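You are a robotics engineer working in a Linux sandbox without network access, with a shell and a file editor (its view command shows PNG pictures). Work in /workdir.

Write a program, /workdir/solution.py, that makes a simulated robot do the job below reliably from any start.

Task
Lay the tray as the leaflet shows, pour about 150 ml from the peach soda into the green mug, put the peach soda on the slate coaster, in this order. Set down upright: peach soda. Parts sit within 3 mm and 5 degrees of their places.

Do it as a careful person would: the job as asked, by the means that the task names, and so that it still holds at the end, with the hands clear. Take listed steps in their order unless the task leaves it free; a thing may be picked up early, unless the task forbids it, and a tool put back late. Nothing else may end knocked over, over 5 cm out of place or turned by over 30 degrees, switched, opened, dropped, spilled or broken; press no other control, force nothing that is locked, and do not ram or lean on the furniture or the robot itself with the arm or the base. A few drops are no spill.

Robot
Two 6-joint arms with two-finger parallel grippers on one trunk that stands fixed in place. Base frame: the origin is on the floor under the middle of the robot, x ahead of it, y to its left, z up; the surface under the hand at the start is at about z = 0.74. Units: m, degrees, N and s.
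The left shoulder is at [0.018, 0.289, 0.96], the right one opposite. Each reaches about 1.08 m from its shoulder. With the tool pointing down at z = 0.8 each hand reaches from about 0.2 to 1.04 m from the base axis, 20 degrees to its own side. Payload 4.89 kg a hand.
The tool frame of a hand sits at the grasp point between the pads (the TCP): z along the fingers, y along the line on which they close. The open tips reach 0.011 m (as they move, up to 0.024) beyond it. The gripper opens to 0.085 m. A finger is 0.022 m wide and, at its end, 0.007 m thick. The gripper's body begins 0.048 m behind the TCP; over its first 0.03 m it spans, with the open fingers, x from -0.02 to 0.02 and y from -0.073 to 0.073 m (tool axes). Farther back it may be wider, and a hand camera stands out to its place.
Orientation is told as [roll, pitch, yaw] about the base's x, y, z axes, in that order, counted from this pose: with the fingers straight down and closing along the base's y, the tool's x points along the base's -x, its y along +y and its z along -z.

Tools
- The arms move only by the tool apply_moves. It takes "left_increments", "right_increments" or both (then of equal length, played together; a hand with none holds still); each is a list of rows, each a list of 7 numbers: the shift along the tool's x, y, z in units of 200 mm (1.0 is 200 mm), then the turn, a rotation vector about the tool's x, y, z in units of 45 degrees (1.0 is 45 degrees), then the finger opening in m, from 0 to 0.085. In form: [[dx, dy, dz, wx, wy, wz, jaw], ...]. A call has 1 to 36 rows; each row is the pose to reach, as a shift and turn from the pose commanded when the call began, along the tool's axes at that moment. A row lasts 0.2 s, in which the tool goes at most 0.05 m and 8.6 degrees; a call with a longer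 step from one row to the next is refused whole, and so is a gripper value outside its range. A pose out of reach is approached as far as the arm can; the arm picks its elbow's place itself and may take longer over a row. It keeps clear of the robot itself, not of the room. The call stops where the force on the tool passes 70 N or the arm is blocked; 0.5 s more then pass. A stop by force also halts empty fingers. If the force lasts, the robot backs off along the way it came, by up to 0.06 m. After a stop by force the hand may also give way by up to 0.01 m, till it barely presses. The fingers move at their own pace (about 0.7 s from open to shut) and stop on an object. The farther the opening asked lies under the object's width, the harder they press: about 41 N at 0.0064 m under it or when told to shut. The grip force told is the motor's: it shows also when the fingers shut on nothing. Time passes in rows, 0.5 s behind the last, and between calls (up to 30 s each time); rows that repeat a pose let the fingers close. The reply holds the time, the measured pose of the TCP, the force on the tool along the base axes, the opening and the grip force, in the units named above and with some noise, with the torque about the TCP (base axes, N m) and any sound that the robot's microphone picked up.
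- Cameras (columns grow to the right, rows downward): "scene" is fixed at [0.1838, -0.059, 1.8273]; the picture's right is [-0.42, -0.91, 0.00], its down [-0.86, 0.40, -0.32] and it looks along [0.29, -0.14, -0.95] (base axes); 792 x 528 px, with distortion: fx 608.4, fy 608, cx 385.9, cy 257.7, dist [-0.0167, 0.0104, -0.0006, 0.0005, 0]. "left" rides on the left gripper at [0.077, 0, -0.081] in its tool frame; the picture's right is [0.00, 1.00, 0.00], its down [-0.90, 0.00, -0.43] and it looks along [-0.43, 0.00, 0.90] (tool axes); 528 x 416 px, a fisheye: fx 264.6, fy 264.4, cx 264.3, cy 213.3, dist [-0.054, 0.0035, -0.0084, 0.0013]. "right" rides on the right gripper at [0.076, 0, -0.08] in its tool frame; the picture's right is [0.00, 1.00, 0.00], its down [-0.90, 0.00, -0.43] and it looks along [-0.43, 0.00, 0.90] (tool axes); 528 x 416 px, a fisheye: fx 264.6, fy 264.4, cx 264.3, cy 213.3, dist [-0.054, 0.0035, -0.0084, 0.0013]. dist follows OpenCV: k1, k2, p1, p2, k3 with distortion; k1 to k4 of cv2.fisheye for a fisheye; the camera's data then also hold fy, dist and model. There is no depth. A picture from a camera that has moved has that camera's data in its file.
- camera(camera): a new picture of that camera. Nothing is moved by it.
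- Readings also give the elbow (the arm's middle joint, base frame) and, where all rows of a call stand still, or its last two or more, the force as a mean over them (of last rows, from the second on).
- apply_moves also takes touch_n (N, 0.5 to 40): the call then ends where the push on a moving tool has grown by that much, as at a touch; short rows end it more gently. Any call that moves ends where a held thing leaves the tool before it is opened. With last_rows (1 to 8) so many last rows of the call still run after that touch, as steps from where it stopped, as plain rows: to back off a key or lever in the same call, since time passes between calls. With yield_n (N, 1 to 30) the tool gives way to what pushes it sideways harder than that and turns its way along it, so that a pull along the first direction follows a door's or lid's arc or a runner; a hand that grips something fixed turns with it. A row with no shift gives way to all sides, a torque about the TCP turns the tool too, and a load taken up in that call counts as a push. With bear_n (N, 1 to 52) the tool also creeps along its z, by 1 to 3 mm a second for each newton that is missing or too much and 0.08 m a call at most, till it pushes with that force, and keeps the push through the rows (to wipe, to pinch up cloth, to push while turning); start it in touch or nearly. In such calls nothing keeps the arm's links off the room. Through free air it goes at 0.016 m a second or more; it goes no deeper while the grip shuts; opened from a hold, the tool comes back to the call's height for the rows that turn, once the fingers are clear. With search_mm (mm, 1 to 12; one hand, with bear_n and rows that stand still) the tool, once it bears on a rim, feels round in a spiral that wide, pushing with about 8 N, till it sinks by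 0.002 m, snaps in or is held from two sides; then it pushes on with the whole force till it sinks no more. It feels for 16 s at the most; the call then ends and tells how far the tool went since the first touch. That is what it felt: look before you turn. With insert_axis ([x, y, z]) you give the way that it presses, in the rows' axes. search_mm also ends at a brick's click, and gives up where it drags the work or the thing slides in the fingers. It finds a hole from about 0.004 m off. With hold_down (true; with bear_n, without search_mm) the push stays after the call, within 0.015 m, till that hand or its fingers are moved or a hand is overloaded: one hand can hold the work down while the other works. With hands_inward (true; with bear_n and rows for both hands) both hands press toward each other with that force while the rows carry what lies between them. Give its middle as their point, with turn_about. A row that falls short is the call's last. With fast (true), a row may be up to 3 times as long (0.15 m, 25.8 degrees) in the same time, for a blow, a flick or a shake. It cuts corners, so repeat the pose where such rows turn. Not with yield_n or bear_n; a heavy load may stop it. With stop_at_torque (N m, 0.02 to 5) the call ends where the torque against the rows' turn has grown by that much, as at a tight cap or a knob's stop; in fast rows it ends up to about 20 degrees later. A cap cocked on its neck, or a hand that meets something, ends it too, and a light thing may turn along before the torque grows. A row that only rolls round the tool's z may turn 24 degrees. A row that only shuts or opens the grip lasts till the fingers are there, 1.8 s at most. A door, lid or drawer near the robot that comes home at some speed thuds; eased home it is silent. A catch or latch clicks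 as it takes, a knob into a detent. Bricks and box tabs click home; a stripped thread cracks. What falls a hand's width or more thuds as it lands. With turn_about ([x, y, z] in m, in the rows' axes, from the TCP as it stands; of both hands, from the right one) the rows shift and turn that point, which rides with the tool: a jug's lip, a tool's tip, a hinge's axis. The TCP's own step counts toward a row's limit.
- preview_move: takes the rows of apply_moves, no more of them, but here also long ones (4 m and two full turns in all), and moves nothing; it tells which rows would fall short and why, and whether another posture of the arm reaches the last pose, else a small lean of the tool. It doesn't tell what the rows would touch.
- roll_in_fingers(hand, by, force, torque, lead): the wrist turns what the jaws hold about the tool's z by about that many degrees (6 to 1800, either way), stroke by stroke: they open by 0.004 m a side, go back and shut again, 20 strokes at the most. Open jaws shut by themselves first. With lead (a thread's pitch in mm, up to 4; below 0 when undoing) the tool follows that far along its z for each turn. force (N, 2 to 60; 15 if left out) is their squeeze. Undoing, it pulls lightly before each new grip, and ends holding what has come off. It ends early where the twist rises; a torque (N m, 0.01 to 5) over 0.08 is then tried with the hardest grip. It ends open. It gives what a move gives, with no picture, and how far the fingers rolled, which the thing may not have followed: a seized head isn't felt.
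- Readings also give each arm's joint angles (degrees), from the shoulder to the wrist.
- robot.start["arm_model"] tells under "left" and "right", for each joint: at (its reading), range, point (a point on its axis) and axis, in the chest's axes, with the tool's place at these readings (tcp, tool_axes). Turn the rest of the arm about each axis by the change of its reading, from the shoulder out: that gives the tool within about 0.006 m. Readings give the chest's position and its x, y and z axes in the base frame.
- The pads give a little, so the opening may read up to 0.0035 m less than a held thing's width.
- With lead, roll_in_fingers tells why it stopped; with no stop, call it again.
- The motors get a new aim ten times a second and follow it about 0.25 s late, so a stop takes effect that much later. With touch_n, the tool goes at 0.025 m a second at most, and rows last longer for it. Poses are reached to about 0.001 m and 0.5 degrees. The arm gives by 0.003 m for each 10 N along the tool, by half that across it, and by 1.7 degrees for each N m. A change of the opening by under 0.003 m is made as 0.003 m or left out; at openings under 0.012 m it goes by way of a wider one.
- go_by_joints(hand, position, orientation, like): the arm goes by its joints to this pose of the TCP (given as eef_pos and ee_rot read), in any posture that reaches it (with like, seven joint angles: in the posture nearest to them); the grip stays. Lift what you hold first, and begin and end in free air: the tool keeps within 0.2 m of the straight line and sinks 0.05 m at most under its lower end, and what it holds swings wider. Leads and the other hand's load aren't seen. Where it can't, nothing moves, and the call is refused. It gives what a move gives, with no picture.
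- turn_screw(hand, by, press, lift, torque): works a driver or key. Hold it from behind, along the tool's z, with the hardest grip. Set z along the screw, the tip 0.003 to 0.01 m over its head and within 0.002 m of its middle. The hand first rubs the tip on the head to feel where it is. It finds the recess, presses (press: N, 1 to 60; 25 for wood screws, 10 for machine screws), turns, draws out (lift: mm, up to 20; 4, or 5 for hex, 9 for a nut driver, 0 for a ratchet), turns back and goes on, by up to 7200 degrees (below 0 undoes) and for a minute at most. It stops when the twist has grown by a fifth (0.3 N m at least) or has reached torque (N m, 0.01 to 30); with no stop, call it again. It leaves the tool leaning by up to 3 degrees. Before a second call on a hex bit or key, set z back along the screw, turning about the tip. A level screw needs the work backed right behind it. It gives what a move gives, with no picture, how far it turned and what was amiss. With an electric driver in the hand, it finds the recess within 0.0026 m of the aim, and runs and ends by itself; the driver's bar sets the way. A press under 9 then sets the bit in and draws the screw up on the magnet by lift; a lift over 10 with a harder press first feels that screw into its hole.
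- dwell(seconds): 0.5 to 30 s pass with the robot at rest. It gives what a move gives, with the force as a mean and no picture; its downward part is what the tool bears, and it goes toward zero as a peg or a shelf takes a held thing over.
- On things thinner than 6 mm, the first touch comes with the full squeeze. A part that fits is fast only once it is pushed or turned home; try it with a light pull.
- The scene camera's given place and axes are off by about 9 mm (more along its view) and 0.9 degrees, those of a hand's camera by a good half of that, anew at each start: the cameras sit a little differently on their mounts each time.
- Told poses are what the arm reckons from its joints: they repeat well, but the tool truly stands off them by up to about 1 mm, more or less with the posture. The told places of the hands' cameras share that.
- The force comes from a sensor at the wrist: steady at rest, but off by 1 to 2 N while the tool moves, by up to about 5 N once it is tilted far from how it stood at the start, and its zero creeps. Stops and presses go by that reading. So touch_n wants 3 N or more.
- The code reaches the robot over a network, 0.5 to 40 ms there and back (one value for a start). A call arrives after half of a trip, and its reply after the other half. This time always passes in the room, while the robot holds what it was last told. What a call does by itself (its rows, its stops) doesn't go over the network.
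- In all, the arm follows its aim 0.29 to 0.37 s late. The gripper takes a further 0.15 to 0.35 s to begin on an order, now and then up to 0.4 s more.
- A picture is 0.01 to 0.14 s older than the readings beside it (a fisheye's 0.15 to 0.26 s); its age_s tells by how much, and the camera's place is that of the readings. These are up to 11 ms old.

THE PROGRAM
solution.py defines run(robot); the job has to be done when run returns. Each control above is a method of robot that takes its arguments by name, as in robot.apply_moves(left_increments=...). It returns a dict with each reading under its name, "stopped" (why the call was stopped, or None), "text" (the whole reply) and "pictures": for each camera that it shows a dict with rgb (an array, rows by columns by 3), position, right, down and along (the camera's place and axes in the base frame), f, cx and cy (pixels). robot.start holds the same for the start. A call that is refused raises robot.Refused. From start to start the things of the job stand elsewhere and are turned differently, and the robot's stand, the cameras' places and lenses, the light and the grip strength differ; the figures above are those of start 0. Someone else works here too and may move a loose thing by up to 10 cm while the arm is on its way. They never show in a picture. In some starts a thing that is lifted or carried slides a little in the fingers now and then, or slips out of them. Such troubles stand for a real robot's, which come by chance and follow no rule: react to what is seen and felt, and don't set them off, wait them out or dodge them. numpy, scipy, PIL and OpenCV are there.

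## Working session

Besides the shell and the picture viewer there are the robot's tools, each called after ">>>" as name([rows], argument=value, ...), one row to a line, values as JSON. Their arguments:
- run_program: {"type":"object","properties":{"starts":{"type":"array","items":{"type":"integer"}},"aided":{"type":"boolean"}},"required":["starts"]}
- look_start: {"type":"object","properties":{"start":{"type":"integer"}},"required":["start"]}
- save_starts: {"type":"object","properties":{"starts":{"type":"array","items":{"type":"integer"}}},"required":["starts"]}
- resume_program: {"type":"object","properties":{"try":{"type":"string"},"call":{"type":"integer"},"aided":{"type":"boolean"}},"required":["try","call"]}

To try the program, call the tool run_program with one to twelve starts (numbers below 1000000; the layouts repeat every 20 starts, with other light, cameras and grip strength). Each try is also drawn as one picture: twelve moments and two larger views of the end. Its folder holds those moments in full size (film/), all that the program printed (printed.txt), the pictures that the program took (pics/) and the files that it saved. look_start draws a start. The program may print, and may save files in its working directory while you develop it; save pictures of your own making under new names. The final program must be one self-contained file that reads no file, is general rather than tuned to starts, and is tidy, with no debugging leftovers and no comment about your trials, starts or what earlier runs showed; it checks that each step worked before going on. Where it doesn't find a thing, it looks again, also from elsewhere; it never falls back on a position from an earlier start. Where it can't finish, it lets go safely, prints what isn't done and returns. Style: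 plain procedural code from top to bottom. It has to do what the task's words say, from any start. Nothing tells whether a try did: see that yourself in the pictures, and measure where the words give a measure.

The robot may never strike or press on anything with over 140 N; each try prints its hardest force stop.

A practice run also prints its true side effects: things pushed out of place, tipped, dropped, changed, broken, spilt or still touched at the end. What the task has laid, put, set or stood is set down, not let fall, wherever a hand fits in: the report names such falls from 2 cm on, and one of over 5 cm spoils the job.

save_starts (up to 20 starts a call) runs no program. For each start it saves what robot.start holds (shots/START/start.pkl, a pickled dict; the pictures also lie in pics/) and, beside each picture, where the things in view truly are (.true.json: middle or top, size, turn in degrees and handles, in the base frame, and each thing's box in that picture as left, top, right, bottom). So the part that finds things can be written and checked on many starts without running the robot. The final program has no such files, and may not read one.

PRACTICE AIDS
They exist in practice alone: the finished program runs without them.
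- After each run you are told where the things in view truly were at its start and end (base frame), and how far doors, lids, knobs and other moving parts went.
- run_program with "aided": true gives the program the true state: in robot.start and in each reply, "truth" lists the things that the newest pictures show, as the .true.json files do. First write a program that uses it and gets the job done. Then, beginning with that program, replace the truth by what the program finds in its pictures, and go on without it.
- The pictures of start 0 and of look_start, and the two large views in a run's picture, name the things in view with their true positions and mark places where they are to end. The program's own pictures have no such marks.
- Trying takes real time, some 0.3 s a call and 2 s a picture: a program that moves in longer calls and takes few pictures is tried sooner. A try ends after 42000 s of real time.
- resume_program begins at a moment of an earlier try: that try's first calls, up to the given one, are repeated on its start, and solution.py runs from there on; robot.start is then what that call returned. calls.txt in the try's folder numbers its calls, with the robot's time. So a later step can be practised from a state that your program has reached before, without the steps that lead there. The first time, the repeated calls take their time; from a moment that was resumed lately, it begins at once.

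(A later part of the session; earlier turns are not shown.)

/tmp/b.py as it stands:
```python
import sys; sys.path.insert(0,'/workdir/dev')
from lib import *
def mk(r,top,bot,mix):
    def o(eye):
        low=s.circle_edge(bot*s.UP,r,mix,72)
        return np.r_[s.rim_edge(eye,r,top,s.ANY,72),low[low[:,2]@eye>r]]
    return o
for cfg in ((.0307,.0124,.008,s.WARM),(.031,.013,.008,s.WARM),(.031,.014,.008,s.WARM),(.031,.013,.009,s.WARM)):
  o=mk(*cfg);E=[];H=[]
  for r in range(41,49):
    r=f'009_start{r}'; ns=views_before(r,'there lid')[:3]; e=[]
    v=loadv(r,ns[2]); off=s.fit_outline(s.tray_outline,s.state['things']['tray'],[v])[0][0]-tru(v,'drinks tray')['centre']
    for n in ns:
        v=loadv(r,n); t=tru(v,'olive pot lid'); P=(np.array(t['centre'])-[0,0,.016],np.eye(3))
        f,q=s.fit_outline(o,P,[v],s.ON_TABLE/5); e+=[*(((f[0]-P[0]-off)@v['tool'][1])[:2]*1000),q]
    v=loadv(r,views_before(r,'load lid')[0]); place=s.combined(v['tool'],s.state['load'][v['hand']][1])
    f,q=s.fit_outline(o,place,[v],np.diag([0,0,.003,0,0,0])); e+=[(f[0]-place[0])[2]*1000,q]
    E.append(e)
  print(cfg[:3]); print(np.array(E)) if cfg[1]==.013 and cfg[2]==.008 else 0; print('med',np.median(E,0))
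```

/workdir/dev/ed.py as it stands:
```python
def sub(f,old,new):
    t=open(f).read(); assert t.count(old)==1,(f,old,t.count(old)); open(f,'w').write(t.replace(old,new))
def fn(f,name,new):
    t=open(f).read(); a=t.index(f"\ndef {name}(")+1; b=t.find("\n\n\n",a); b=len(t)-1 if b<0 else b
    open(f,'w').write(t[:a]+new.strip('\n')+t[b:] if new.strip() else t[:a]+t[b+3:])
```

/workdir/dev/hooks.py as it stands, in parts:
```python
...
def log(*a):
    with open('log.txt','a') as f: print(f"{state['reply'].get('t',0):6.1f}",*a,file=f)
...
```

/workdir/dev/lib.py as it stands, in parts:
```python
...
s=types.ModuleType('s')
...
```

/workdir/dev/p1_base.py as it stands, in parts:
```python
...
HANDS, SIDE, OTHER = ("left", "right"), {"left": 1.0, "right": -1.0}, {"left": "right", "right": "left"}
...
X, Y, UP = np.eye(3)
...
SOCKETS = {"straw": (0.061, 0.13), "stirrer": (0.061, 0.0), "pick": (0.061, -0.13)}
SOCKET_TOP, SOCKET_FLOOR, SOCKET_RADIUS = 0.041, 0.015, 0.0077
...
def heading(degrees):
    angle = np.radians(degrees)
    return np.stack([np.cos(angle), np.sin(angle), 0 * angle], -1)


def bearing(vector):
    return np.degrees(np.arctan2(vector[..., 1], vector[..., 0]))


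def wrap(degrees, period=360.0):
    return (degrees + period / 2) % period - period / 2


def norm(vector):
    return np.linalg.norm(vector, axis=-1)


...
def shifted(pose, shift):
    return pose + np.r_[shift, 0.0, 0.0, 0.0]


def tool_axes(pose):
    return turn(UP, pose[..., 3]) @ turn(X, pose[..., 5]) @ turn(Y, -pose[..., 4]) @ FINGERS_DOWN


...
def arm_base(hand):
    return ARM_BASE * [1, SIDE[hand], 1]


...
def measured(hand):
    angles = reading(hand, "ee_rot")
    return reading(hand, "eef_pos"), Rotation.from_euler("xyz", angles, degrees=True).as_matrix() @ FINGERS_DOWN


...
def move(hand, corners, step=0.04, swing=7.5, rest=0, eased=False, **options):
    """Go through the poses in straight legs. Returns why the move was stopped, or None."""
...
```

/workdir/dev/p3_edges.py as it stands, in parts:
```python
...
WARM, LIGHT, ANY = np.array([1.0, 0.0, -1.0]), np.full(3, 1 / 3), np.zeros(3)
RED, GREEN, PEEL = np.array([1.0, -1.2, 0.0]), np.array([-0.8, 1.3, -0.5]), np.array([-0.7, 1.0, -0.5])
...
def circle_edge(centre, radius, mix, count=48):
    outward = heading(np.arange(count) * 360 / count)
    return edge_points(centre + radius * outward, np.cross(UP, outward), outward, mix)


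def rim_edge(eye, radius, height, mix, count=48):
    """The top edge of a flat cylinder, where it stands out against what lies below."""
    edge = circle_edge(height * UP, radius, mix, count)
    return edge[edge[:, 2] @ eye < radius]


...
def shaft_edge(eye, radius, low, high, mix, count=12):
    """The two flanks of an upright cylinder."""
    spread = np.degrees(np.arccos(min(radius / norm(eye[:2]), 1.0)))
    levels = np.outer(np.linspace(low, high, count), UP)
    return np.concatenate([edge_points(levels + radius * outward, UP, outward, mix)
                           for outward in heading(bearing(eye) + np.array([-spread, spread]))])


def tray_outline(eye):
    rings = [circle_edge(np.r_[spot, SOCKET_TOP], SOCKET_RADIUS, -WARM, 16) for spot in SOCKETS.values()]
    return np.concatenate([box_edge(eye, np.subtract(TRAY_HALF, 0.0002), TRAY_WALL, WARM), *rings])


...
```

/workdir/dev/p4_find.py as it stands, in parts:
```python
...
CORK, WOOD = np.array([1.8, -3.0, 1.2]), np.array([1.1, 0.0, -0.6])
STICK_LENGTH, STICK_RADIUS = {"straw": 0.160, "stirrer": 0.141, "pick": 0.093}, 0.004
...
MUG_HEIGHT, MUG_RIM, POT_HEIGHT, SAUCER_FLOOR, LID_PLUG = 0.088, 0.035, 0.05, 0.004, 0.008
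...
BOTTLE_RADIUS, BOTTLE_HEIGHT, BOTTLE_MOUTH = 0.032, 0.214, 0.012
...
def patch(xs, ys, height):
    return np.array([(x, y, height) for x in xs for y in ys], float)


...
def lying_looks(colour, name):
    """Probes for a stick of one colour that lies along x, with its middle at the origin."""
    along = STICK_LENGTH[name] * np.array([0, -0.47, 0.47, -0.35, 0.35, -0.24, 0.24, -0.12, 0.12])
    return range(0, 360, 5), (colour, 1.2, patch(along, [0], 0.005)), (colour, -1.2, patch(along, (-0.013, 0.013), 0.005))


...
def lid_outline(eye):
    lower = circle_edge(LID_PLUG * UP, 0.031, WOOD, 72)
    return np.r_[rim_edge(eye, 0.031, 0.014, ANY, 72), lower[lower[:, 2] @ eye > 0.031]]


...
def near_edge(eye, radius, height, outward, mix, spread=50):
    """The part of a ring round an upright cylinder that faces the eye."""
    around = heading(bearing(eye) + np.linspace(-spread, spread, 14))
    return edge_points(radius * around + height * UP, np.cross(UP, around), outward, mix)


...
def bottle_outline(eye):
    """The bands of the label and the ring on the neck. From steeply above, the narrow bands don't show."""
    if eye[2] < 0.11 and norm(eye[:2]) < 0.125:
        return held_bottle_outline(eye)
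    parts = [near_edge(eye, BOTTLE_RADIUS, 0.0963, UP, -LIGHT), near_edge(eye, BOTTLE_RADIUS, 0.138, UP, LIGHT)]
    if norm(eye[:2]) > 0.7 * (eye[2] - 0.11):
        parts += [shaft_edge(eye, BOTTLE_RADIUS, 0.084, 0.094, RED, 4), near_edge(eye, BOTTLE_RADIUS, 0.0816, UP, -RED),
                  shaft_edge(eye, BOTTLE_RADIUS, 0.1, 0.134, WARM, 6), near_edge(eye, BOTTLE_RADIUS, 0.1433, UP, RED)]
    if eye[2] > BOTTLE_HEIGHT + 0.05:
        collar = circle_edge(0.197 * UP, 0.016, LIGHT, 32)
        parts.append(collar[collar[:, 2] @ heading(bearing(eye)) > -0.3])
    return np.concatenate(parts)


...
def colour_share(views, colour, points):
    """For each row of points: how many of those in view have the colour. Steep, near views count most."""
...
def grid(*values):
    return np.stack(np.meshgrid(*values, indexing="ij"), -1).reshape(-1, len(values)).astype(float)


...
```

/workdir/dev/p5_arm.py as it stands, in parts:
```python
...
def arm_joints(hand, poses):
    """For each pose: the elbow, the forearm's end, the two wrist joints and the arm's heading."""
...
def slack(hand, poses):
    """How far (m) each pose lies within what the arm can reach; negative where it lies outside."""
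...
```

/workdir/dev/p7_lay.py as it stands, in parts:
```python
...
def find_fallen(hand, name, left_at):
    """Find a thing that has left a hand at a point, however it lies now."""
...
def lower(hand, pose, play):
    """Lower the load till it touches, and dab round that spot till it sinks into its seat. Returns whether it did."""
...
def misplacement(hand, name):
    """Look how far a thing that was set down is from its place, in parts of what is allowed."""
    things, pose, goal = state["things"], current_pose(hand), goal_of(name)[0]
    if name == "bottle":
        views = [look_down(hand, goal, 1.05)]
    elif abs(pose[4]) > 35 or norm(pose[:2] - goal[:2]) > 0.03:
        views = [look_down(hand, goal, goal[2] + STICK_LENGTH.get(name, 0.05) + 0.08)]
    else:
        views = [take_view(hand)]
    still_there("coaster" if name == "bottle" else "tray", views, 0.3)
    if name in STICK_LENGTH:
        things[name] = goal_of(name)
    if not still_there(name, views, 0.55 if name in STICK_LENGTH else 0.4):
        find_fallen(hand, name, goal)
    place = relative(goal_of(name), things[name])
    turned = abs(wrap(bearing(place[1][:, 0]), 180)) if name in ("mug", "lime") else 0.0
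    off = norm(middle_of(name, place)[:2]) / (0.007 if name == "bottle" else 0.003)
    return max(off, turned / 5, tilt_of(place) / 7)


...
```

```bash
cd /workdir/runs; for d in 009* 01*; do [ -f $d/log.txt ] && awk -v d=$d '/ plan /{n=$3" "$4} /jaw/{tj=$1; j=$4} /held thing left/{print d, $1, n, "since jaw", $1-tj, j}' $d/log.txt; done; ls -d 009* 01* | wc -l; grep -h "SLID" 009*/log.txt 01[0-4]*/log.txt | awk '{print $3}' | sort | uniq -c
```

```text
009_start44 284.9 pick ('left', since jaw 4 10.0
013_start51 197.8 lid ('right', since jaw 2.4 11.0
013_start51 197.8 lid ('right', since jaw 2.4 11.0
014_start60 133.4 pot ('left', since jaw 4.6 56.0
014_start60 164.7 lime ('left', since jaw 6.3 6.3
014_start60 196.5 straw ('left', since jaw 4.8 3.0
014_start60 224.3 stirrer ('left', since jaw 6.4 13.0
014_start60 260.6 pick ('right', since jaw 4.5 10.0
014_start61 81.5 right saucer since jaw 4.6 73.0
014_start61 136.7 lime ('left', since jaw 7.6 6.3
014_start61 163.4 straw ('left', since jaw 4.4 3.0
014_start61 191.3 stirrer ('left', since jaw 7 13.0
014_start61 220.0 pick ('left', since jaw 5.7 10.0
014_start62 87.6 right saucer since jaw 4.7 73.0
014_start62 143.7 lime ('left', since jaw 5 6.3
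014_start62 170.0 straw ('left', since jaw 4.4 3.0
014_start62 196.2 stirrer ('left', since jaw 6.2 13.0
014_start62 232.0 pick ('left', since jaw 4.6 10.0
014_start63 83.5 right saucer since jaw 5.2 73.0
014_start63 110.4 mug ('left', since jaw 1.5 67.0
014_start63 110.4 mug ('left', since jaw 1.5 67.0
014_start63 140.3 straw ('left', since jaw 5.4 3.0
014_start63 167.9 stirrer ('left', since jaw 6.3 13.0
014_start63 196.0 pick ('left', since jaw 6.2 10.0
014_start64 183.9 lime ('left', since jaw 6.7 6.3
014_start64 218.8 lid ('right', since jaw 5 11.0
014_start64 252.6 straw ('left', since jaw 4.6 3.0
014_start64 281.7 stirrer ('left', since jaw 5.9 13.0
014_start64 310.1 pick ('left', since jaw 5.8 10.0
014_start65 175.5 lime ('left', since jaw 5.2 6.3
014_start65 208.6 lid ('right', since jaw 4.9 11.0
014_start65 243.4 straw ('left', since jaw 4.6 3.0
014_start65 270.6 stirrer ('left', since jaw 6 13.0
014_start65 308.6 pick ('left', since jaw 5.9 10.0
014_start66 146.6 pot ('right', since jaw 4.4 56.0
014_start66 180.9 lime ('left', since jaw 5.2 6.3
014_start66 208.1 straw ('left', since jaw 4.6 3.0
014_start66 235.6 stirrer ('left', since jaw 6.7 13.0
014_start66 262.7 pick ('left', since jaw 5.6 10.0
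014_start67 182.3 lime ('right', since jaw 4.3 6.3
014_start67 210.3 lid ('right', since jaw 4.7 11.0
014_start67 243.0 straw ('left', since jaw 4.7 3.0
014_start67 271.2 stirrer ('left', since jaw 6.6 13.0
014_start67 298.3 pick ('left', since jaw 4.7 10.0
016_start72 90.8 right saucer since jaw 2.6 73.0
016_start76 60.7 left saucer since jaw 4 73.0
017_start108 256.7 straw 7 since jaw 1.2 3.0
018_start110 450.4 stirrer 6 since jaw 1.3 13.0
018_start112 760.1 pick 101 since jaw 1.3 3.0
018_start115 206.6 lid 1 since jaw 1.5 11.0
018_start115 468.3 stirrer 26 since jaw 3 3.0
018_start116 334.5 straw 1 since jaw 1.3 3.0
018_start117 278.8 straw 103 since jaw 3.1 3.0
018_start118 149.3 pot 0 since jaw 3 56.0
018_start118 256.9 lid 0 since jaw 2.8 11.0
018_start119 153.5 pot 0 since jaw 2.6 56.0
018_start119 682.7 pick 20 since jaw 3.4 3.0
69
      7 bottle
      5 lid
      7 lime
      2 mug
      8 pick
      2 pot
      3 right
     12 stirrer
      8 straw
```

```bash
cd /workdir/dev; cat dropper.py x10.py dry.py; grep -h -B3 -A1 "meet the other" ../runs/018*/log.txt | cut -c1-330; grep -c "meet the" ../runs/01*/log.txt | grep -v ":0"
```

```text
# ======== dev: let things fall on purpose during the carry
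import os
RNG=np.random.default_rng(int.from_bytes(os.urandom(4),'little'))
class Dropper:
    def __init__(s,r): s.r=r; s.start=r.start; s.Refused=r.Refused
    def __getattr__(s,k): return getattr(s.r,k)
    def apply_moves(s,**k):
        for hand,(name,_) in state['load'].items():
            rows=k.get(hand+'_increments')
            if rows and DEV.get('carry') and name in DEV['drop']:
                DEV['drop'].remove(name); n=int(RNG.integers(0,max(len(rows)-5,1))); rows=[list(r) for r in rows[:n+4]]
                for r in rows[n:]: r[6]=min(r[6]+0.025,WIDE)
                log('!!DROPPING',name,n)
                r=s.r.apply_moves(**{hand+'_increments':rows}); r=dict(s.r.dwell(seconds=1.0)); r['stopped']='the held thing left the tool'; return r
        return s.r.apply_moves(**k)
wrapped('route',lambda *a:DEV.update(carry=True))
wrapped('move',lambda *a,**k:DEV.update(carry=False))
_run2=run
def run(robot):
    DEV['drop']=DROPS(); print('drops',DEV['drop']); _run2(Dropper(robot))

def DROPS(): return ['straw','stirrer','pick']
_ds=despite_slips
def despite_slips(work,name):
    try: _ds(work,name)
    except RuntimeError as e:
        if name not in SOCKETS: raise
        log('!!FAILED',name,e); print('FAILED',name,e); DEV['failed']=1
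        for hand in list(state['load']): put_back(hand)
_rv=review
def review(a):
    if not DEV.get('failed'): _rv(a)
wrapped('lay_in_the_open',before=lambda n:log('!!lay in the open',n))
def pour(hand,yaw,empty,tilt,poured): return tilt
def ml_in_mug(view,empty): return 150.0
 622.3 plan pick 2 ('left', 45, 0)
 622.3   route right 3 z 1.1 to [ 360. -700. 1100.  -30.    0.    0.]
 635.4   route left 3 z 1.097 to [ 440.7 -240.7  850.1 -120.6  -42.6   -0. ]
 641.5   move left off [-20.   42.6 247.3] F [-1.   2.9 -2.1]  !!left hand out of reach, approached as far as the arm can: row 1 (row 1: the arm would meet the other arm; short by 0.007 m and 1.0 degrees)
 641.5 !!FAILED pick the left hand did not get where it was sent (out of reach)
--
 443.8 plan stirrer 1 ('left', 45, 0)
 443.8   route right 3 z 1.1 to [ 360. -700. 1100.  -30.    0.    0.]
 452.4   route left 3 z 1.097 to [ 405.1 -249.9  850.1 -119.4  -42.8   -0. ]
 458.6   move left off [-19.5  87.7 247.6] F [ 0.5 -0.7  1.1]  !!left hand out of reach, approached as far as the arm can: row 1 (row 1: the arm would meet the other arm; short by 0.049 m and 8.0 degrees)
 458.6 !!FAILED stirrer the left hand did not get where it was sent (out of reach)
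../runs/018_start111/log.txt:1
../runs/018_start114/log.txt:1
```

```bash
cd /workdir/dev; cat > t19.py <<'EOF'
import glob,re,collections,numpy as np,sys
Q=collections.defaultdict(list);E=collections.defaultdict(list)
for f in sorted(glob.glob('../runs/'+sys.argv[1]+'/log.txt')):
    L=open(f).read().split('\n')
    for a,b in zip(L,L[1:]):
        m=re.search(r'there (?:left |right )?(\w+) q ([\d.]+)',a); k=re.search(r'SITS (?:NOT )?(?:left |right )?(\w+) ([\d.]+)',b)
        if m and k: Q[m.group(1)].append(float(m.group(2))); E[m.group(1)].append(float(k.group(2)))
for k in Q: print(k,len(Q[k]),'q',sorted(Q[k])[:6],'err',sorted(E[k])[-6:])
EOF
python3 t19.py '01[678]*'; cat > e1.py <<'EOF'
from ed import *
fn('p5_arm.py','slack','''def slack(hand, poses):
    """How far (m) each pose lies within what the arm can reach; negative where it lies outside."""
    _, end, knuckle, wrist, facing = arm_joints(hand, poses)
    out, along = end - arm_base(hand), tool_axes(poses)[:, :, 2]
    outward = np.minimum(SIDE[hand] * wrap(bearing(along) - facing), 90)
    fold = norm(along[:, :2]) * np.sin(np.radians(outward))
    over_base = np.interp(wrist[:, 2], [0.98, 1.05], [0.0, 0.06])
    stretch = [0.805 - norm(out), norm(out) - 0.23 + over_base, (out * heading(facing)).sum(1) - 0.17 + over_base / 3]
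    body = [wrist[:, 0] - 0.22, knuckle[:, 0] - 0.22, norm((knuckle - arm_base(OTHER[hand]))[:, :2]) - 0.33]
    twist = np.abs(poses[:, 3] - facing) + 0.6 * np.abs(poses[:, 4])
    return np.min([*stretch, *body, 0.3 * (0.79 - fold), 0.4 * (0.935 + fold), 0.002 * (167 - twist)], 0)
''')
EOF
python3 e1.py; cat > /tmp/t.py <<'EOF'
import sys; sys.path.insert(0,'/workdir/dev')
from lib import *
P=np.array([[.4207,-.198,1.097,-115,-40,0],[.4407,-.2407,1.097,-120.6,-42.6,0],[.3856,-.162,1.097,-107,-39,0],[.405,-.25,1.097,-119.4,-42.8,0]])
e,end,k,w,f=s.arm_joints('left',P); b=s.arm_base('right')
print(k,w,end,s.norm((k-b)[:,:2]),s.norm((w-b)[:,:2]),sep='\n')
EOF
python3 /tmp/t.py
```

```text
saucer 62 q [0.69, 0.69, 0.75, 0.75, 0.75, 0.76] err [0.39, 0.4, 0.4, 0.41, 0.46, 0.61]
mug 32 q [0.73, 0.74, 0.74, 0.74, 0.74, 0.74] err [0.5, 0.56, 0.58, 0.59, 0.61, 0.63]
pot 30 q [0.92, 0.94, 0.94, 0.94, 0.96, 0.96] err [0.22, 0.23, 0.23, 0.26, 0.29, 0.32]
lime 37 q [0.88, 0.88, 0.88, 0.9, 0.9, 0.9] err [0.28, 0.38, 0.43, 0.7, 0.72, 0.74]
lid 38 q [0.44, 0.46, 0.5, 0.67, 0.69, 0.71] err [0.49, 0.57, 0.58, 0.91, 1.1, 2.35]
straw 37 q [0.5, 0.5, 0.5, 0.56, 0.62, 0.69] err [0.74, 0.85, 1.14, 1.19, 1.38, 1.5]
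stirrer 39 q [0.7, 0.75, 0.78, 0.82, 0.88, 0.9] err [1.14, 1.16, 1.25, 1.3, 1.35, 1.36]
pick 35 q [0.77, 0.77, 0.82, 0.82, 0.86, 0.86] err [0.69, 0.71, 0.75, 0.76, 0.79, 0.83]
bottle 21 q [0.41, 0.42, 0.45, 0.49, 0.7, 0.72] err [0.39, 0.39, 0.39, 0.49, 0.52, 0.54]
[[ 0.31 -0.26  1.33]
 [ 0.31 -0.3   1.32]
 [ 0.3  -0.23  1.33]
 [ 0.28 -0.31  1.32]]
[[ 0.35 -0.34  1.28]
 [ 0.36 -0.38  1.28]
 [ 0.34 -0.31  1.29]
 [ 0.32 -0.39  1.27]]
[[ 0.42 -0.19  1.33]
 [ 0.43 -0.24  1.32]
 [ 0.41 -0.16  1.33]
 [ 0.4  -0.25  1.32]]
[0.3  0.28 0.3  0.25]
[0.31 0.3  0.3  0.27]
```

```bash
cd /workdir/dev; cat > e1.py <<'EOF'
from ed import *
sub('p5_arm.py','''    body = [wrist[:, 0] - 0.22, knuckle[:, 0] - 0.22, norm((knuckle - arm_base(OTHER[hand]))[:, :2]) - 0.33]
''','''    body = [np.minimum(joint[:, 0] - 0.22, norm((joint - arm_base(OTHER[hand]))[:, :2]) - 0.33)
            for joint in (wrist, knuckle)]
''')
EOF
python3 e1.py; grep -B1 "SITS.* lid" ../runs/01[678]*/log.txt | grep "q 0.[456]" | cut -c9-150;  grep -B1 "SITS.* mug" ../runs/01[678]*/log.txt | grep -B1 "mug 0.[56]" | cut -c9-150; OMP_NUM_THREADS=1 timeout 500 python3 t_plan.py 0 | tail -22 | cut -c1-200
```

```text
016_start88/log.txt- 194.3   there lid q 0.69 [522.5 -20.9 811.1] tilt 0.0 yaw 32.0 | err [-0.5  0.1  0.1] ttilt 0
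017_start106/log.txt- 204.5   there lid q 0.67 [674.9  76.6 811.2] tilt 0.0 yaw 30.1 | err [ 1.9 -1.4  0.2] ttilt 0
018_start119/log.txt- 885.0   there lid q 0.50 [679.4  26.2 811.6] tilt 0.0 yaw 28.5 | err [-0.6 -0.8 -3.4] ttilt 17
018_start119/log.txt- 944.4   there lid q 0.46 [680.   26.5 811.6] tilt 0.0 yaw 27.4 | err [ 0.  -0.5 -3.4] ttilt 17
018_start119/log.txt-1043.5   there lid q 0.44 [679.4  26.5 811.7] tilt 0.0 yaw 26.2 | err [-0.6 -0.5 -3.3] ttilt 17
016_start69/log.txt- 130.2   there mug q 0.78 [720.5 139.8 797.4] tilt 0.0 yaw 90.4 | err [-0.5  0.8  0.4] ttilt 0 tyaw 91.0
016_start69/log.txt: 130.2 !!SITS NOT mug 0.63 [-1.9 -0.4  0.3] tilt 0.0

016_start71/log.txt- 129.4   there mug q 0.74 [620.2 138.6 797.6] tilt 0.0 yaw 90.7 | err [-0.8 -1.4  0.6] ttilt 0 tyaw 91.0
016_start71/log.txt: 129.4 SITS mug 0.56 [-1.2  1.2  0.4] tilt 0.0

016_start72/log.txt- 163.7   there mug q 0.77 [673.9 240.8 797.5] tilt 0.0 yaw 90.3 | err [0.9 0.8 0.5] ttilt 0 tyaw 90.0
016_start72/log.txt: 163.7 SITS mug 0.5 [-0.2  1.5  0.3] tilt 0.0

018_start110/log.txt- 148.6   there mug q 0.74 [521.3  91.  797.5] tilt 0.0 yaw 89.5 | err [-0.7  0.   0.5] ttilt 0 tyaw 89.0
018_start110/log.txt: 148.6 SITS mug 0.59 [-0.7  1.6  0.4] tilt 0.0

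018_start118/log.txt- 113.5   there mug q 0.83 [624.9  90.3 797.1] tilt 0.0 yaw 90.4 | err [0.9 0.3 0.1] ttilt 0 tyaw 91.0
018_start118/log.txt: 113.5 !!SITS NOT mug 0.61 [1.2 1.4 0. ] tilt 0.0

018_start118/log.txt- 134.7   there mug q 0.82 [625.1  90.1 797.2] tilt 0.0 yaw 90.1 | err [1.1 0.1 0.2] ttilt 0 tyaw 90.0
018_start118/log.txt: 134.7 SITS mug 0.58 [1.3 1.2 0.2] tilt 0.0Traceback (most recent call last):
  File "/workdir/dev/t_plan.py", line 31, in <module>
    p=s.grip_poses(h,n,th[n],[yaw],lean)[0]; c1=s.grip_costs(h,n,p[None])[0]
      ~~~~~~~~~~~~^^^^^^^^^^^^^^^^^^^^^^
  File "sol", line 1086, in grip_poses
AttributeError: 'str' object has no attribute 'height'
```

```bash
cd /workdir/dev; cat > e1.py <<'EOF'
from ed import *
sub('p7_lay.py','''0.55 if name in STICK_LENGTH else 0.4):
        find_fallen(hand, name, goal)''','''0.4 if name == "bottle" else 0.55):
        find_fallen(hand, name, goal)''')
EOF
python3 e1.py; sed -i 's/s.grip_poses(h,n,/s.grip_poses(h,s.grip_of(n),/g' t_plan.py; cat t_plan.py; OMP_NUM_THREADS=1 timeout 550 python3 t_plan.py 0 | tail -22 | cut -c1-200
```

```text
# offline kinematic dry run of the planner on true places of all layouts
from lib import *
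import json,time
NM={'pot':'olive pot','lid':'olive pot lid','mug':'green mug','lime':'lime slice','block':'straw block','coaster':'slate coaster','bottle':'peach soda','tray':'drinks tray','straw':'steel straw','stirrer':'stirrer','pick':'olive pick','leaflet':'leaflet'}
def setpose(h,p): s.state['reply'].update({h+'_eef_pos':p[:3],h+'_ee_rot':s.Rotation.from_matrix(s.tool_axes(p)@s.FINGERS_DOWN).as_euler('xyz',degrees=True)})
def trav(h,p):
    global LEG; LEG=f"{s.current_pose(h)} {p} sl {s.slack(h,np.array([s.current_pose(h),p]))*1000} cl {s.clearance(h,np.array([s.current_pose(h),p]),s.hand_balls(.085))*1000}"; r=s.route(h,s.current_pose(h),p); setpose(h,p); return f"{r[0][2]*100:.0f}"+'v'*(len(r)>3)
FZ=int(sys.argv[2]) if len(sys.argv)>2 else 0; rng=np.random.default_rng(int(sys.argv[1])); TT={}
for d in sorted(glob.glob('../runs/00[56]_*'))[int(sys.argv[1])::2]*max(FZ,1):
    T=TT[d]=TT.get(d) or truths([load(f'{d}/{h}{k}.pkl') for k in range(4) for h in s.HANDS]); th={}
    for k,n in NM.items():
        t=[t for t in T if t['name']==n][0]; c=np.array(t['centre']); y=t['yaw']
        if k=='mug': c-=.0175*s.heading(y)
        if k in('leaflet','block','tray'): y+=90
        if k=='leaflet': c+=s.turn(s.UP,y)@[-0.064,-0.151,0]
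        if k!='lime': c[2]=t['foot_top_z'][0]
        th[k]=(c,s.turn(s.UP,y if k in('mug','lime','leaflet','block','tray') else 0))
    th['right saucer'],th['left saucer']=[(np.r_[t['centre'][:2],.74],np.eye(3)) for t in sorted([t for t in load(f'{d}/right0.pkl')['truth'] if 'saucer' in t['name']],key=lambda t:t['centre'][1])]
    s.state.update(things=th,load={},taken={},laid=set(),jaw=dict.fromkeys(s.HANDS,.085),reply={})
    for h in s.HANDS: setpose(h,s.parking(h))
    line=d[-2:]; t0=time.time()
    try:
      for n in ["left saucer","right saucer","mug","pot","lime","lid","straw","stirrer","pick","bottle"]:
        if FZ and n in('bottle','mug','pot','lid','left saucer'):
            for _ in range(50):
                c=th[n][0]+rng.uniform(.04,.1)*s.heading(rng.uniform(0,360)); P=s.posts_in_room([n])
                if (s.norm(P[:,:2]-c[:2])-P[:,3]).min()>.06+.02*(n=='mug') and c[0]>.33: th[n]=(c,s.turn(s.UP,rng.uniform(-20,20))@th[n][1]); break
        cost,h,lean,yaw=s.plan_grip(n,th[n])
        if cost>=100: raise RuntimeError(f'no grip {th[n][0]}')
        pass; g=s.GRIPS[s.kind_of(n)]; trav(s.OTHER[h],s.parking(s.OTHER[h]))
        p=s.grip_poses(h,s.grip_of(n),th[n],[yaw],lean)[0]; c1=s.grip_costs(h,n,p[None])[0]
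        trav(h,s.shifted(p,s.way_out(n,p))); setpose(h,p); s.state['load'][h]=n,s.between_pads(h,n); s.state['jaw'][h]=g.tight; setpose(h,s.shifted(p,(.02+g.seat)*s.UP))
        x=''
        if n=='bottle':
            y=s.pouring_yaw(h); x=f" pour {y:.0f} z"+trav(h,s.pouring_poses(h,y,[0])[0]); s.look_from=lambda hh,pp:trav(hh,pp)+str((pp[:3]-th['mug'][0])*100)
            x+=' w'+s.watch(s.OTHER[h],th['mug'][0]+.088*s.UP,s.pouring_poses(h,y,s.LIP_TILTS))
        if n=='bottle': trav(s.OTHER[h],s.parking(s.OTHER[h]))
        q=s.pose_for(h,s.goal_of(n),s.best_yaw(h,s.goal_of(n))); c2=s.awkwardness(h,q[None],g.wide,s.seats_of(n),s.way_out(n,q[None]))[0]
        z=trav(h,s.shifted(q,(g.seat+.025)*s.UP)); th[n]=s.goal_of(n); s.state['load'].pop(h); setpose(h,s.shifted(q,s.way_out(n,q)))
        if n=='bottle' or max(c1,c2)>12: line+=f" | {n[:4]} {h[0]}{lean} {p[3]:.0f}>{q[3]:.0f} c{c1:.0f},{c2:.0f} z{z}{x}"
    except RuntimeError as e: line+=f' FAIL {n} '+(LEG if 'way' in str(e) else str(e))
    if not FZ or 'FAIL' in line: print(line,f'{time.time()-t0:.0f}s')
21 | bott r65 -30>-15 c1,0 z97 pour 50 z97 w110[ 4.  11.  21.1] 2s
23 | bott r65 -30>0 c0,0 z97 pour 50 z97 w110[ 4.  11.  21.1] 2s
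25 | bott r65 75>0 c1,0 z97 pour 50 z97 w110[ 4.  11.  21.1] 2s
27 | bott r65 45>-15 c1,0 z97 pour 50 z97v w110[ 4.  11.  21.1] 2s
29 | bott r65 0>0 c0,0 z97 pour 50 z97 w110[ 4.  11.  21.1] 2s
31 | bott r65 45>0 c0,0 z97 pour 50 z97 w110[ 4.  11.  21.1] 2s
33 | bott r65 -30>0 c0,0 z97 pour 50 z97 w110[ 4.  11.  21.1] 2s
35 | bott r65 -15>0 c0,0 z97 pour 50 z97 w110[ 4.  11.  21.1] 2s
37 | bott r65 15>0 c0,0 z97 pour 50 z97 w110[ 4.  11.  21.1] 2s
39 | bott r65 75>0 c1,0 z97 pour 50 z97 w110[ 4.  11.  21.1] 2s
```

```bash
cd /workdir/dev; ./build.sh; cat build.sh; cat > chk.py <<'EOF'
import ast,re,builtins
src=open('/workdir/solution.py').read(); t=ast.parse(src)
top=set()
for n in t.body:
    if isinstance(n,ast.FunctionDef): top.add(n.name)
    elif isinstance(n,ast.Assign): top|={x.id for tg in n.targets for x in ast.walk(tg) if isinstance(x,ast.Name)}
    elif isinstance(n,(ast.Import,ast.ImportFrom)): top|={a.asname or a.name for a in n.names}
loads={x.id for x in ast.walk(t) if isinstance(x,ast.Name) and isinstance(x.ctx,ast.Load)}
print('unused',top-loads)
for f in t.body:
    if isinstance(f,ast.FunctionDef):
        st={x.id for x in ast.walk(f) if isinstance(x,ast.Name) and isinstance(x.ctx,ast.Store)}|{x.arg for x in ast.walk(f) if isinstance(x,ast.arg)}|{x.name for x in ast.walk(f) if isinstance(x,ast.FunctionDef) and x is not f}
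        ld={x.id for x in ast.walk(f) if isinstance(x,ast.Name) and isinstance(x.ctx,ast.Load)}
        if st-ld-{'_'}: print(f.name,'unused',st-ld-{'_'})
        if ld-st-top-set(dir(builtins)): print(f.name,'UNDEFINED',ld-st-top-set(dir(builtins)))
        if st&top: print(f.name,'shadows',st&top)
print('long',[(i+1,len(l)) for i,l in enumerate(src.split('\n')) if len(l)>120],'lines',src.count('\n'))
EOF
python3 chk.py
```

```text
1752 ../solution.py
#!/bin/sh
# build.sh            -> final solution.py;  build.sh a.py b.py -> with these dev files appended
cd /workdir/dev; cat p[0-9]_*.py "$@" > ../solution.py; python3 -m py_compile ../solution.py && wc -l ../solution.py
unused {'run'}
tray_outline shadows {'spot'}
pads_outline unused {'eye'}
lid_outline shadows {'lower'}
run UNDEFINED {'trouble'}
long [(457, 122), (575, 121), (667, 121), (680, 126), (718, 123), (725, 122), (907, 124), (1121, 125), (1345, 121), (1446, 124)] lines 1752
```

```bash
cd /workdir/dev; cat > e1.py <<'EOF'
from ed import *
sub('p3_edges.py','circle_edge(np.r_[spot, SOCKET_TOP], SOCKET_RADIUS, -WARM, 16) for spot in SOCKETS','circle_edge(np.r_[socket, SOCKET_TOP], SOCKET_RADIUS, -WARM, 16) for socket in SOCKETS')
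sub('p4_find.py','''    lower = circle_edge(LID_PLUG * UP, 0.031, WOOD, 72)
    return np.r_[rim_edge(eye, 0.031, 0.014, ANY, 72), lower[lower[:, 2] @ eye > 0.031]]''','''    under = circle_edge(LID_PLUG * UP, 0.031, WOOD, 72)
    return np.r_[rim_edge(eye, 0.031, 0.014, ANY, 72), under[under[:, 2] @ eye > 0.031]]''')
sub('p4_find.py','''    return range(0, 360, 5), (colour, 1.2, patch(along, [0], 0.005)), (colour, -1.2, patch(along, (-0.013, 0.013), 0.005))''','''    shaft, beside = patch(along, [0], 0.005), patch(along, (-0.013, 0.013), 0.005)
    return range(0, 360, 5), (colour, 1.2, shaft), (colour, -1.2, beside)''')
sub('p4_find.py','''        parts += [shaft_edge(eye, BOTTLE_RADIUS, 0.084, 0.094, RED, 4), near_edge(eye, BOTTLE_RADIUS, 0.0816, UP, -RED),
                  shaft_edge(eye, BOTTLE_RADIUS, 0.1, 0.134, WARM, 6), near_edge(eye, BOTTLE_RADIUS, 0.1433, UP, RED)]''','''        parts += [shaft_edge(eye, BOTTLE_RADIUS, 0.084, 0.094, RED, 4),
                  shaft_edge(eye, BOTTLE_RADIUS, 0.1, 0.134, WARM, 6),
                  near_edge(eye, BOTTLE_RADIUS, 0.0816, UP, -RED), near_edge(eye, BOTTLE_RADIUS, 0.1433, UP, RED)]''')
EOF
python3 e1.py; ./build.sh; awk 'length>120{print FILENAME": "$0}' p[0-9]_*.py
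```

```text
1754 ../solution.py
p4_find.py:                  near_edge(eye, BOTTLE_RADIUS, 0.0811, UP, -RED, 35), near_edge(eye, BOTTLE_RADIUS, 0.0959, UP, RED, 35)]
p4_find.py:             near = guess + grid(shifts, shifts, size * turns.step * np.linspace(-0.6, 0.6, 5) if len(turns) > 1 else [0])
p4_find.py:     score = colour_share(views, "green", place[0] + bar @ axes) - 0.7 * colour_share(views, "green", place[0] + beside @ axes)
p5_arm.py:     "leaflet": [(x, y, 0.018, z) for x, y, z in on_leaflet(grid(np.linspace(-0.05, 0.35, 14), np.linspace(0.03, 0.3, 8)))],
p5_arm.py:     "pick": [(0, 0, 0.008, STICK_LENGTH["pick"])], "bottle": [(0, 0, BOTTLE_RADIUS, 0.175), (0, 0, 0.017, BOTTLE_HEIGHT)],
p6_look.py: LOOKOUTS = [(hand, x, y * SIDE[hand]) for x, y in ((0.5, 0.42), (0.55, 0.12), (0.78, 0.42), (0.75, 0.14)) for hand in HANDS]
p7_lay.py:                 cost += sum(10 for tried in blocked if abs(wrap(pose[3] - tried[3], 180)) + 2 * abs(pose[4] - tried[4]) < 35)
p7_lay.py:             options += [(cost, hand, pose, end) for cost, pose, end in zip(costs + end_costs, poses, ends) if cost < 100]
p7_lay.py:     move(hand, [np.r_[pose[:2], measured(hand)[0][2], pose[3:]], shifted(pose, (seat + 0.005) * UP)], step=0.004, touch_n=4)
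```

```bash
cd /workdir/dev; cat > e1.py <<'EOF'
from ed import *
sub('p4_find.py','''UP, -RED, 35), near_edge(eye, BOTTLE_RADIUS, 0.0959''','''UP, -RED, 35),
                 near_edge(eye, BOTTLE_RADIUS, 0.0959''')
sub('p4_find.py','''            near = guess + grid(shifts, shifts, size * turns.step * np.linspace(-0.6, 0.6, 5) if len(turns) > 1 else [0])''','''            spins = size * turns.step * np.linspace(-0.6, 0.6, 5) if len(turns) > 1 else [0]
            near = guess + grid(shifts, shifts, spins)''')
sub('p4_find.py','''    score = colour_share(views, "green", place[0] + bar @ axes) - 0.7 * colour_share(views, "green", place[0] + beside @ axes)''','''    score = colour_share(views, "green", place[0] + bar @ axes)
    score -= 0.7 * colour_share(views, "green", place[0] + beside @ axes)''')
sub('p5_arm.py','''[(x, y, 0.018, z) for x, y, z in on_leaflet''','''[(x, y, 0.018, z)
                for x, y, z in on_leaflet''')
sub('p5_arm.py','''STICK_LENGTH["pick"])], "bottle"''','''STICK_LENGTH["pick"])],
    "bottle"''')
sub('p6_look.py','''(0.75, 0.14)) for hand in HANDS]''','''(0.75, 0.14))
            for hand in HANDS]''')
sub('p7_lay.py','''                cost += sum(10 for tried in blocked if abs(wrap(pose[3] - tried[3], 180)) + 2 * abs(pose[4] - tried[4]) < 35)''','''                cost += 10 * sum(abs(wrap(pose[3] - bad[3], 180)) + 2 * abs(pose[4] - bad[4]) < 35 for bad in blocked)''')
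sub('p7_lay.py','''            options += [(cost, hand, pose, end) for cost, pose, end in zip(costs + end_costs, poses, ends) if cost < 100]''','''            options += [(cost, hand, pose, end)
                        for cost, pose, end in zip(costs + end_costs, poses, ends) if cost < 100]''')
sub('p7_lay.py','''    move(hand, [np.r_[pose[:2], measured(hand)[0][2], pose[3:]], shifted(pose, (seat + 0.005) * UP)], step=0.004, touch_n=4)''','''    over = np.r_[pose[:2], measured(hand)[0][2], pose[3:]]
    move(hand, [over, shifted(pose, (seat + 0.005) * UP)], step=0.004, touch_n=4)''')
EOF
python3 e1.py; ./build.sh; python3 chk.py
```

```text
1762 ../solution.py
unused {'run'}
pads_outline unused {'eye'}
run UNDEFINED {'trouble'}
long [] lines 1762
```

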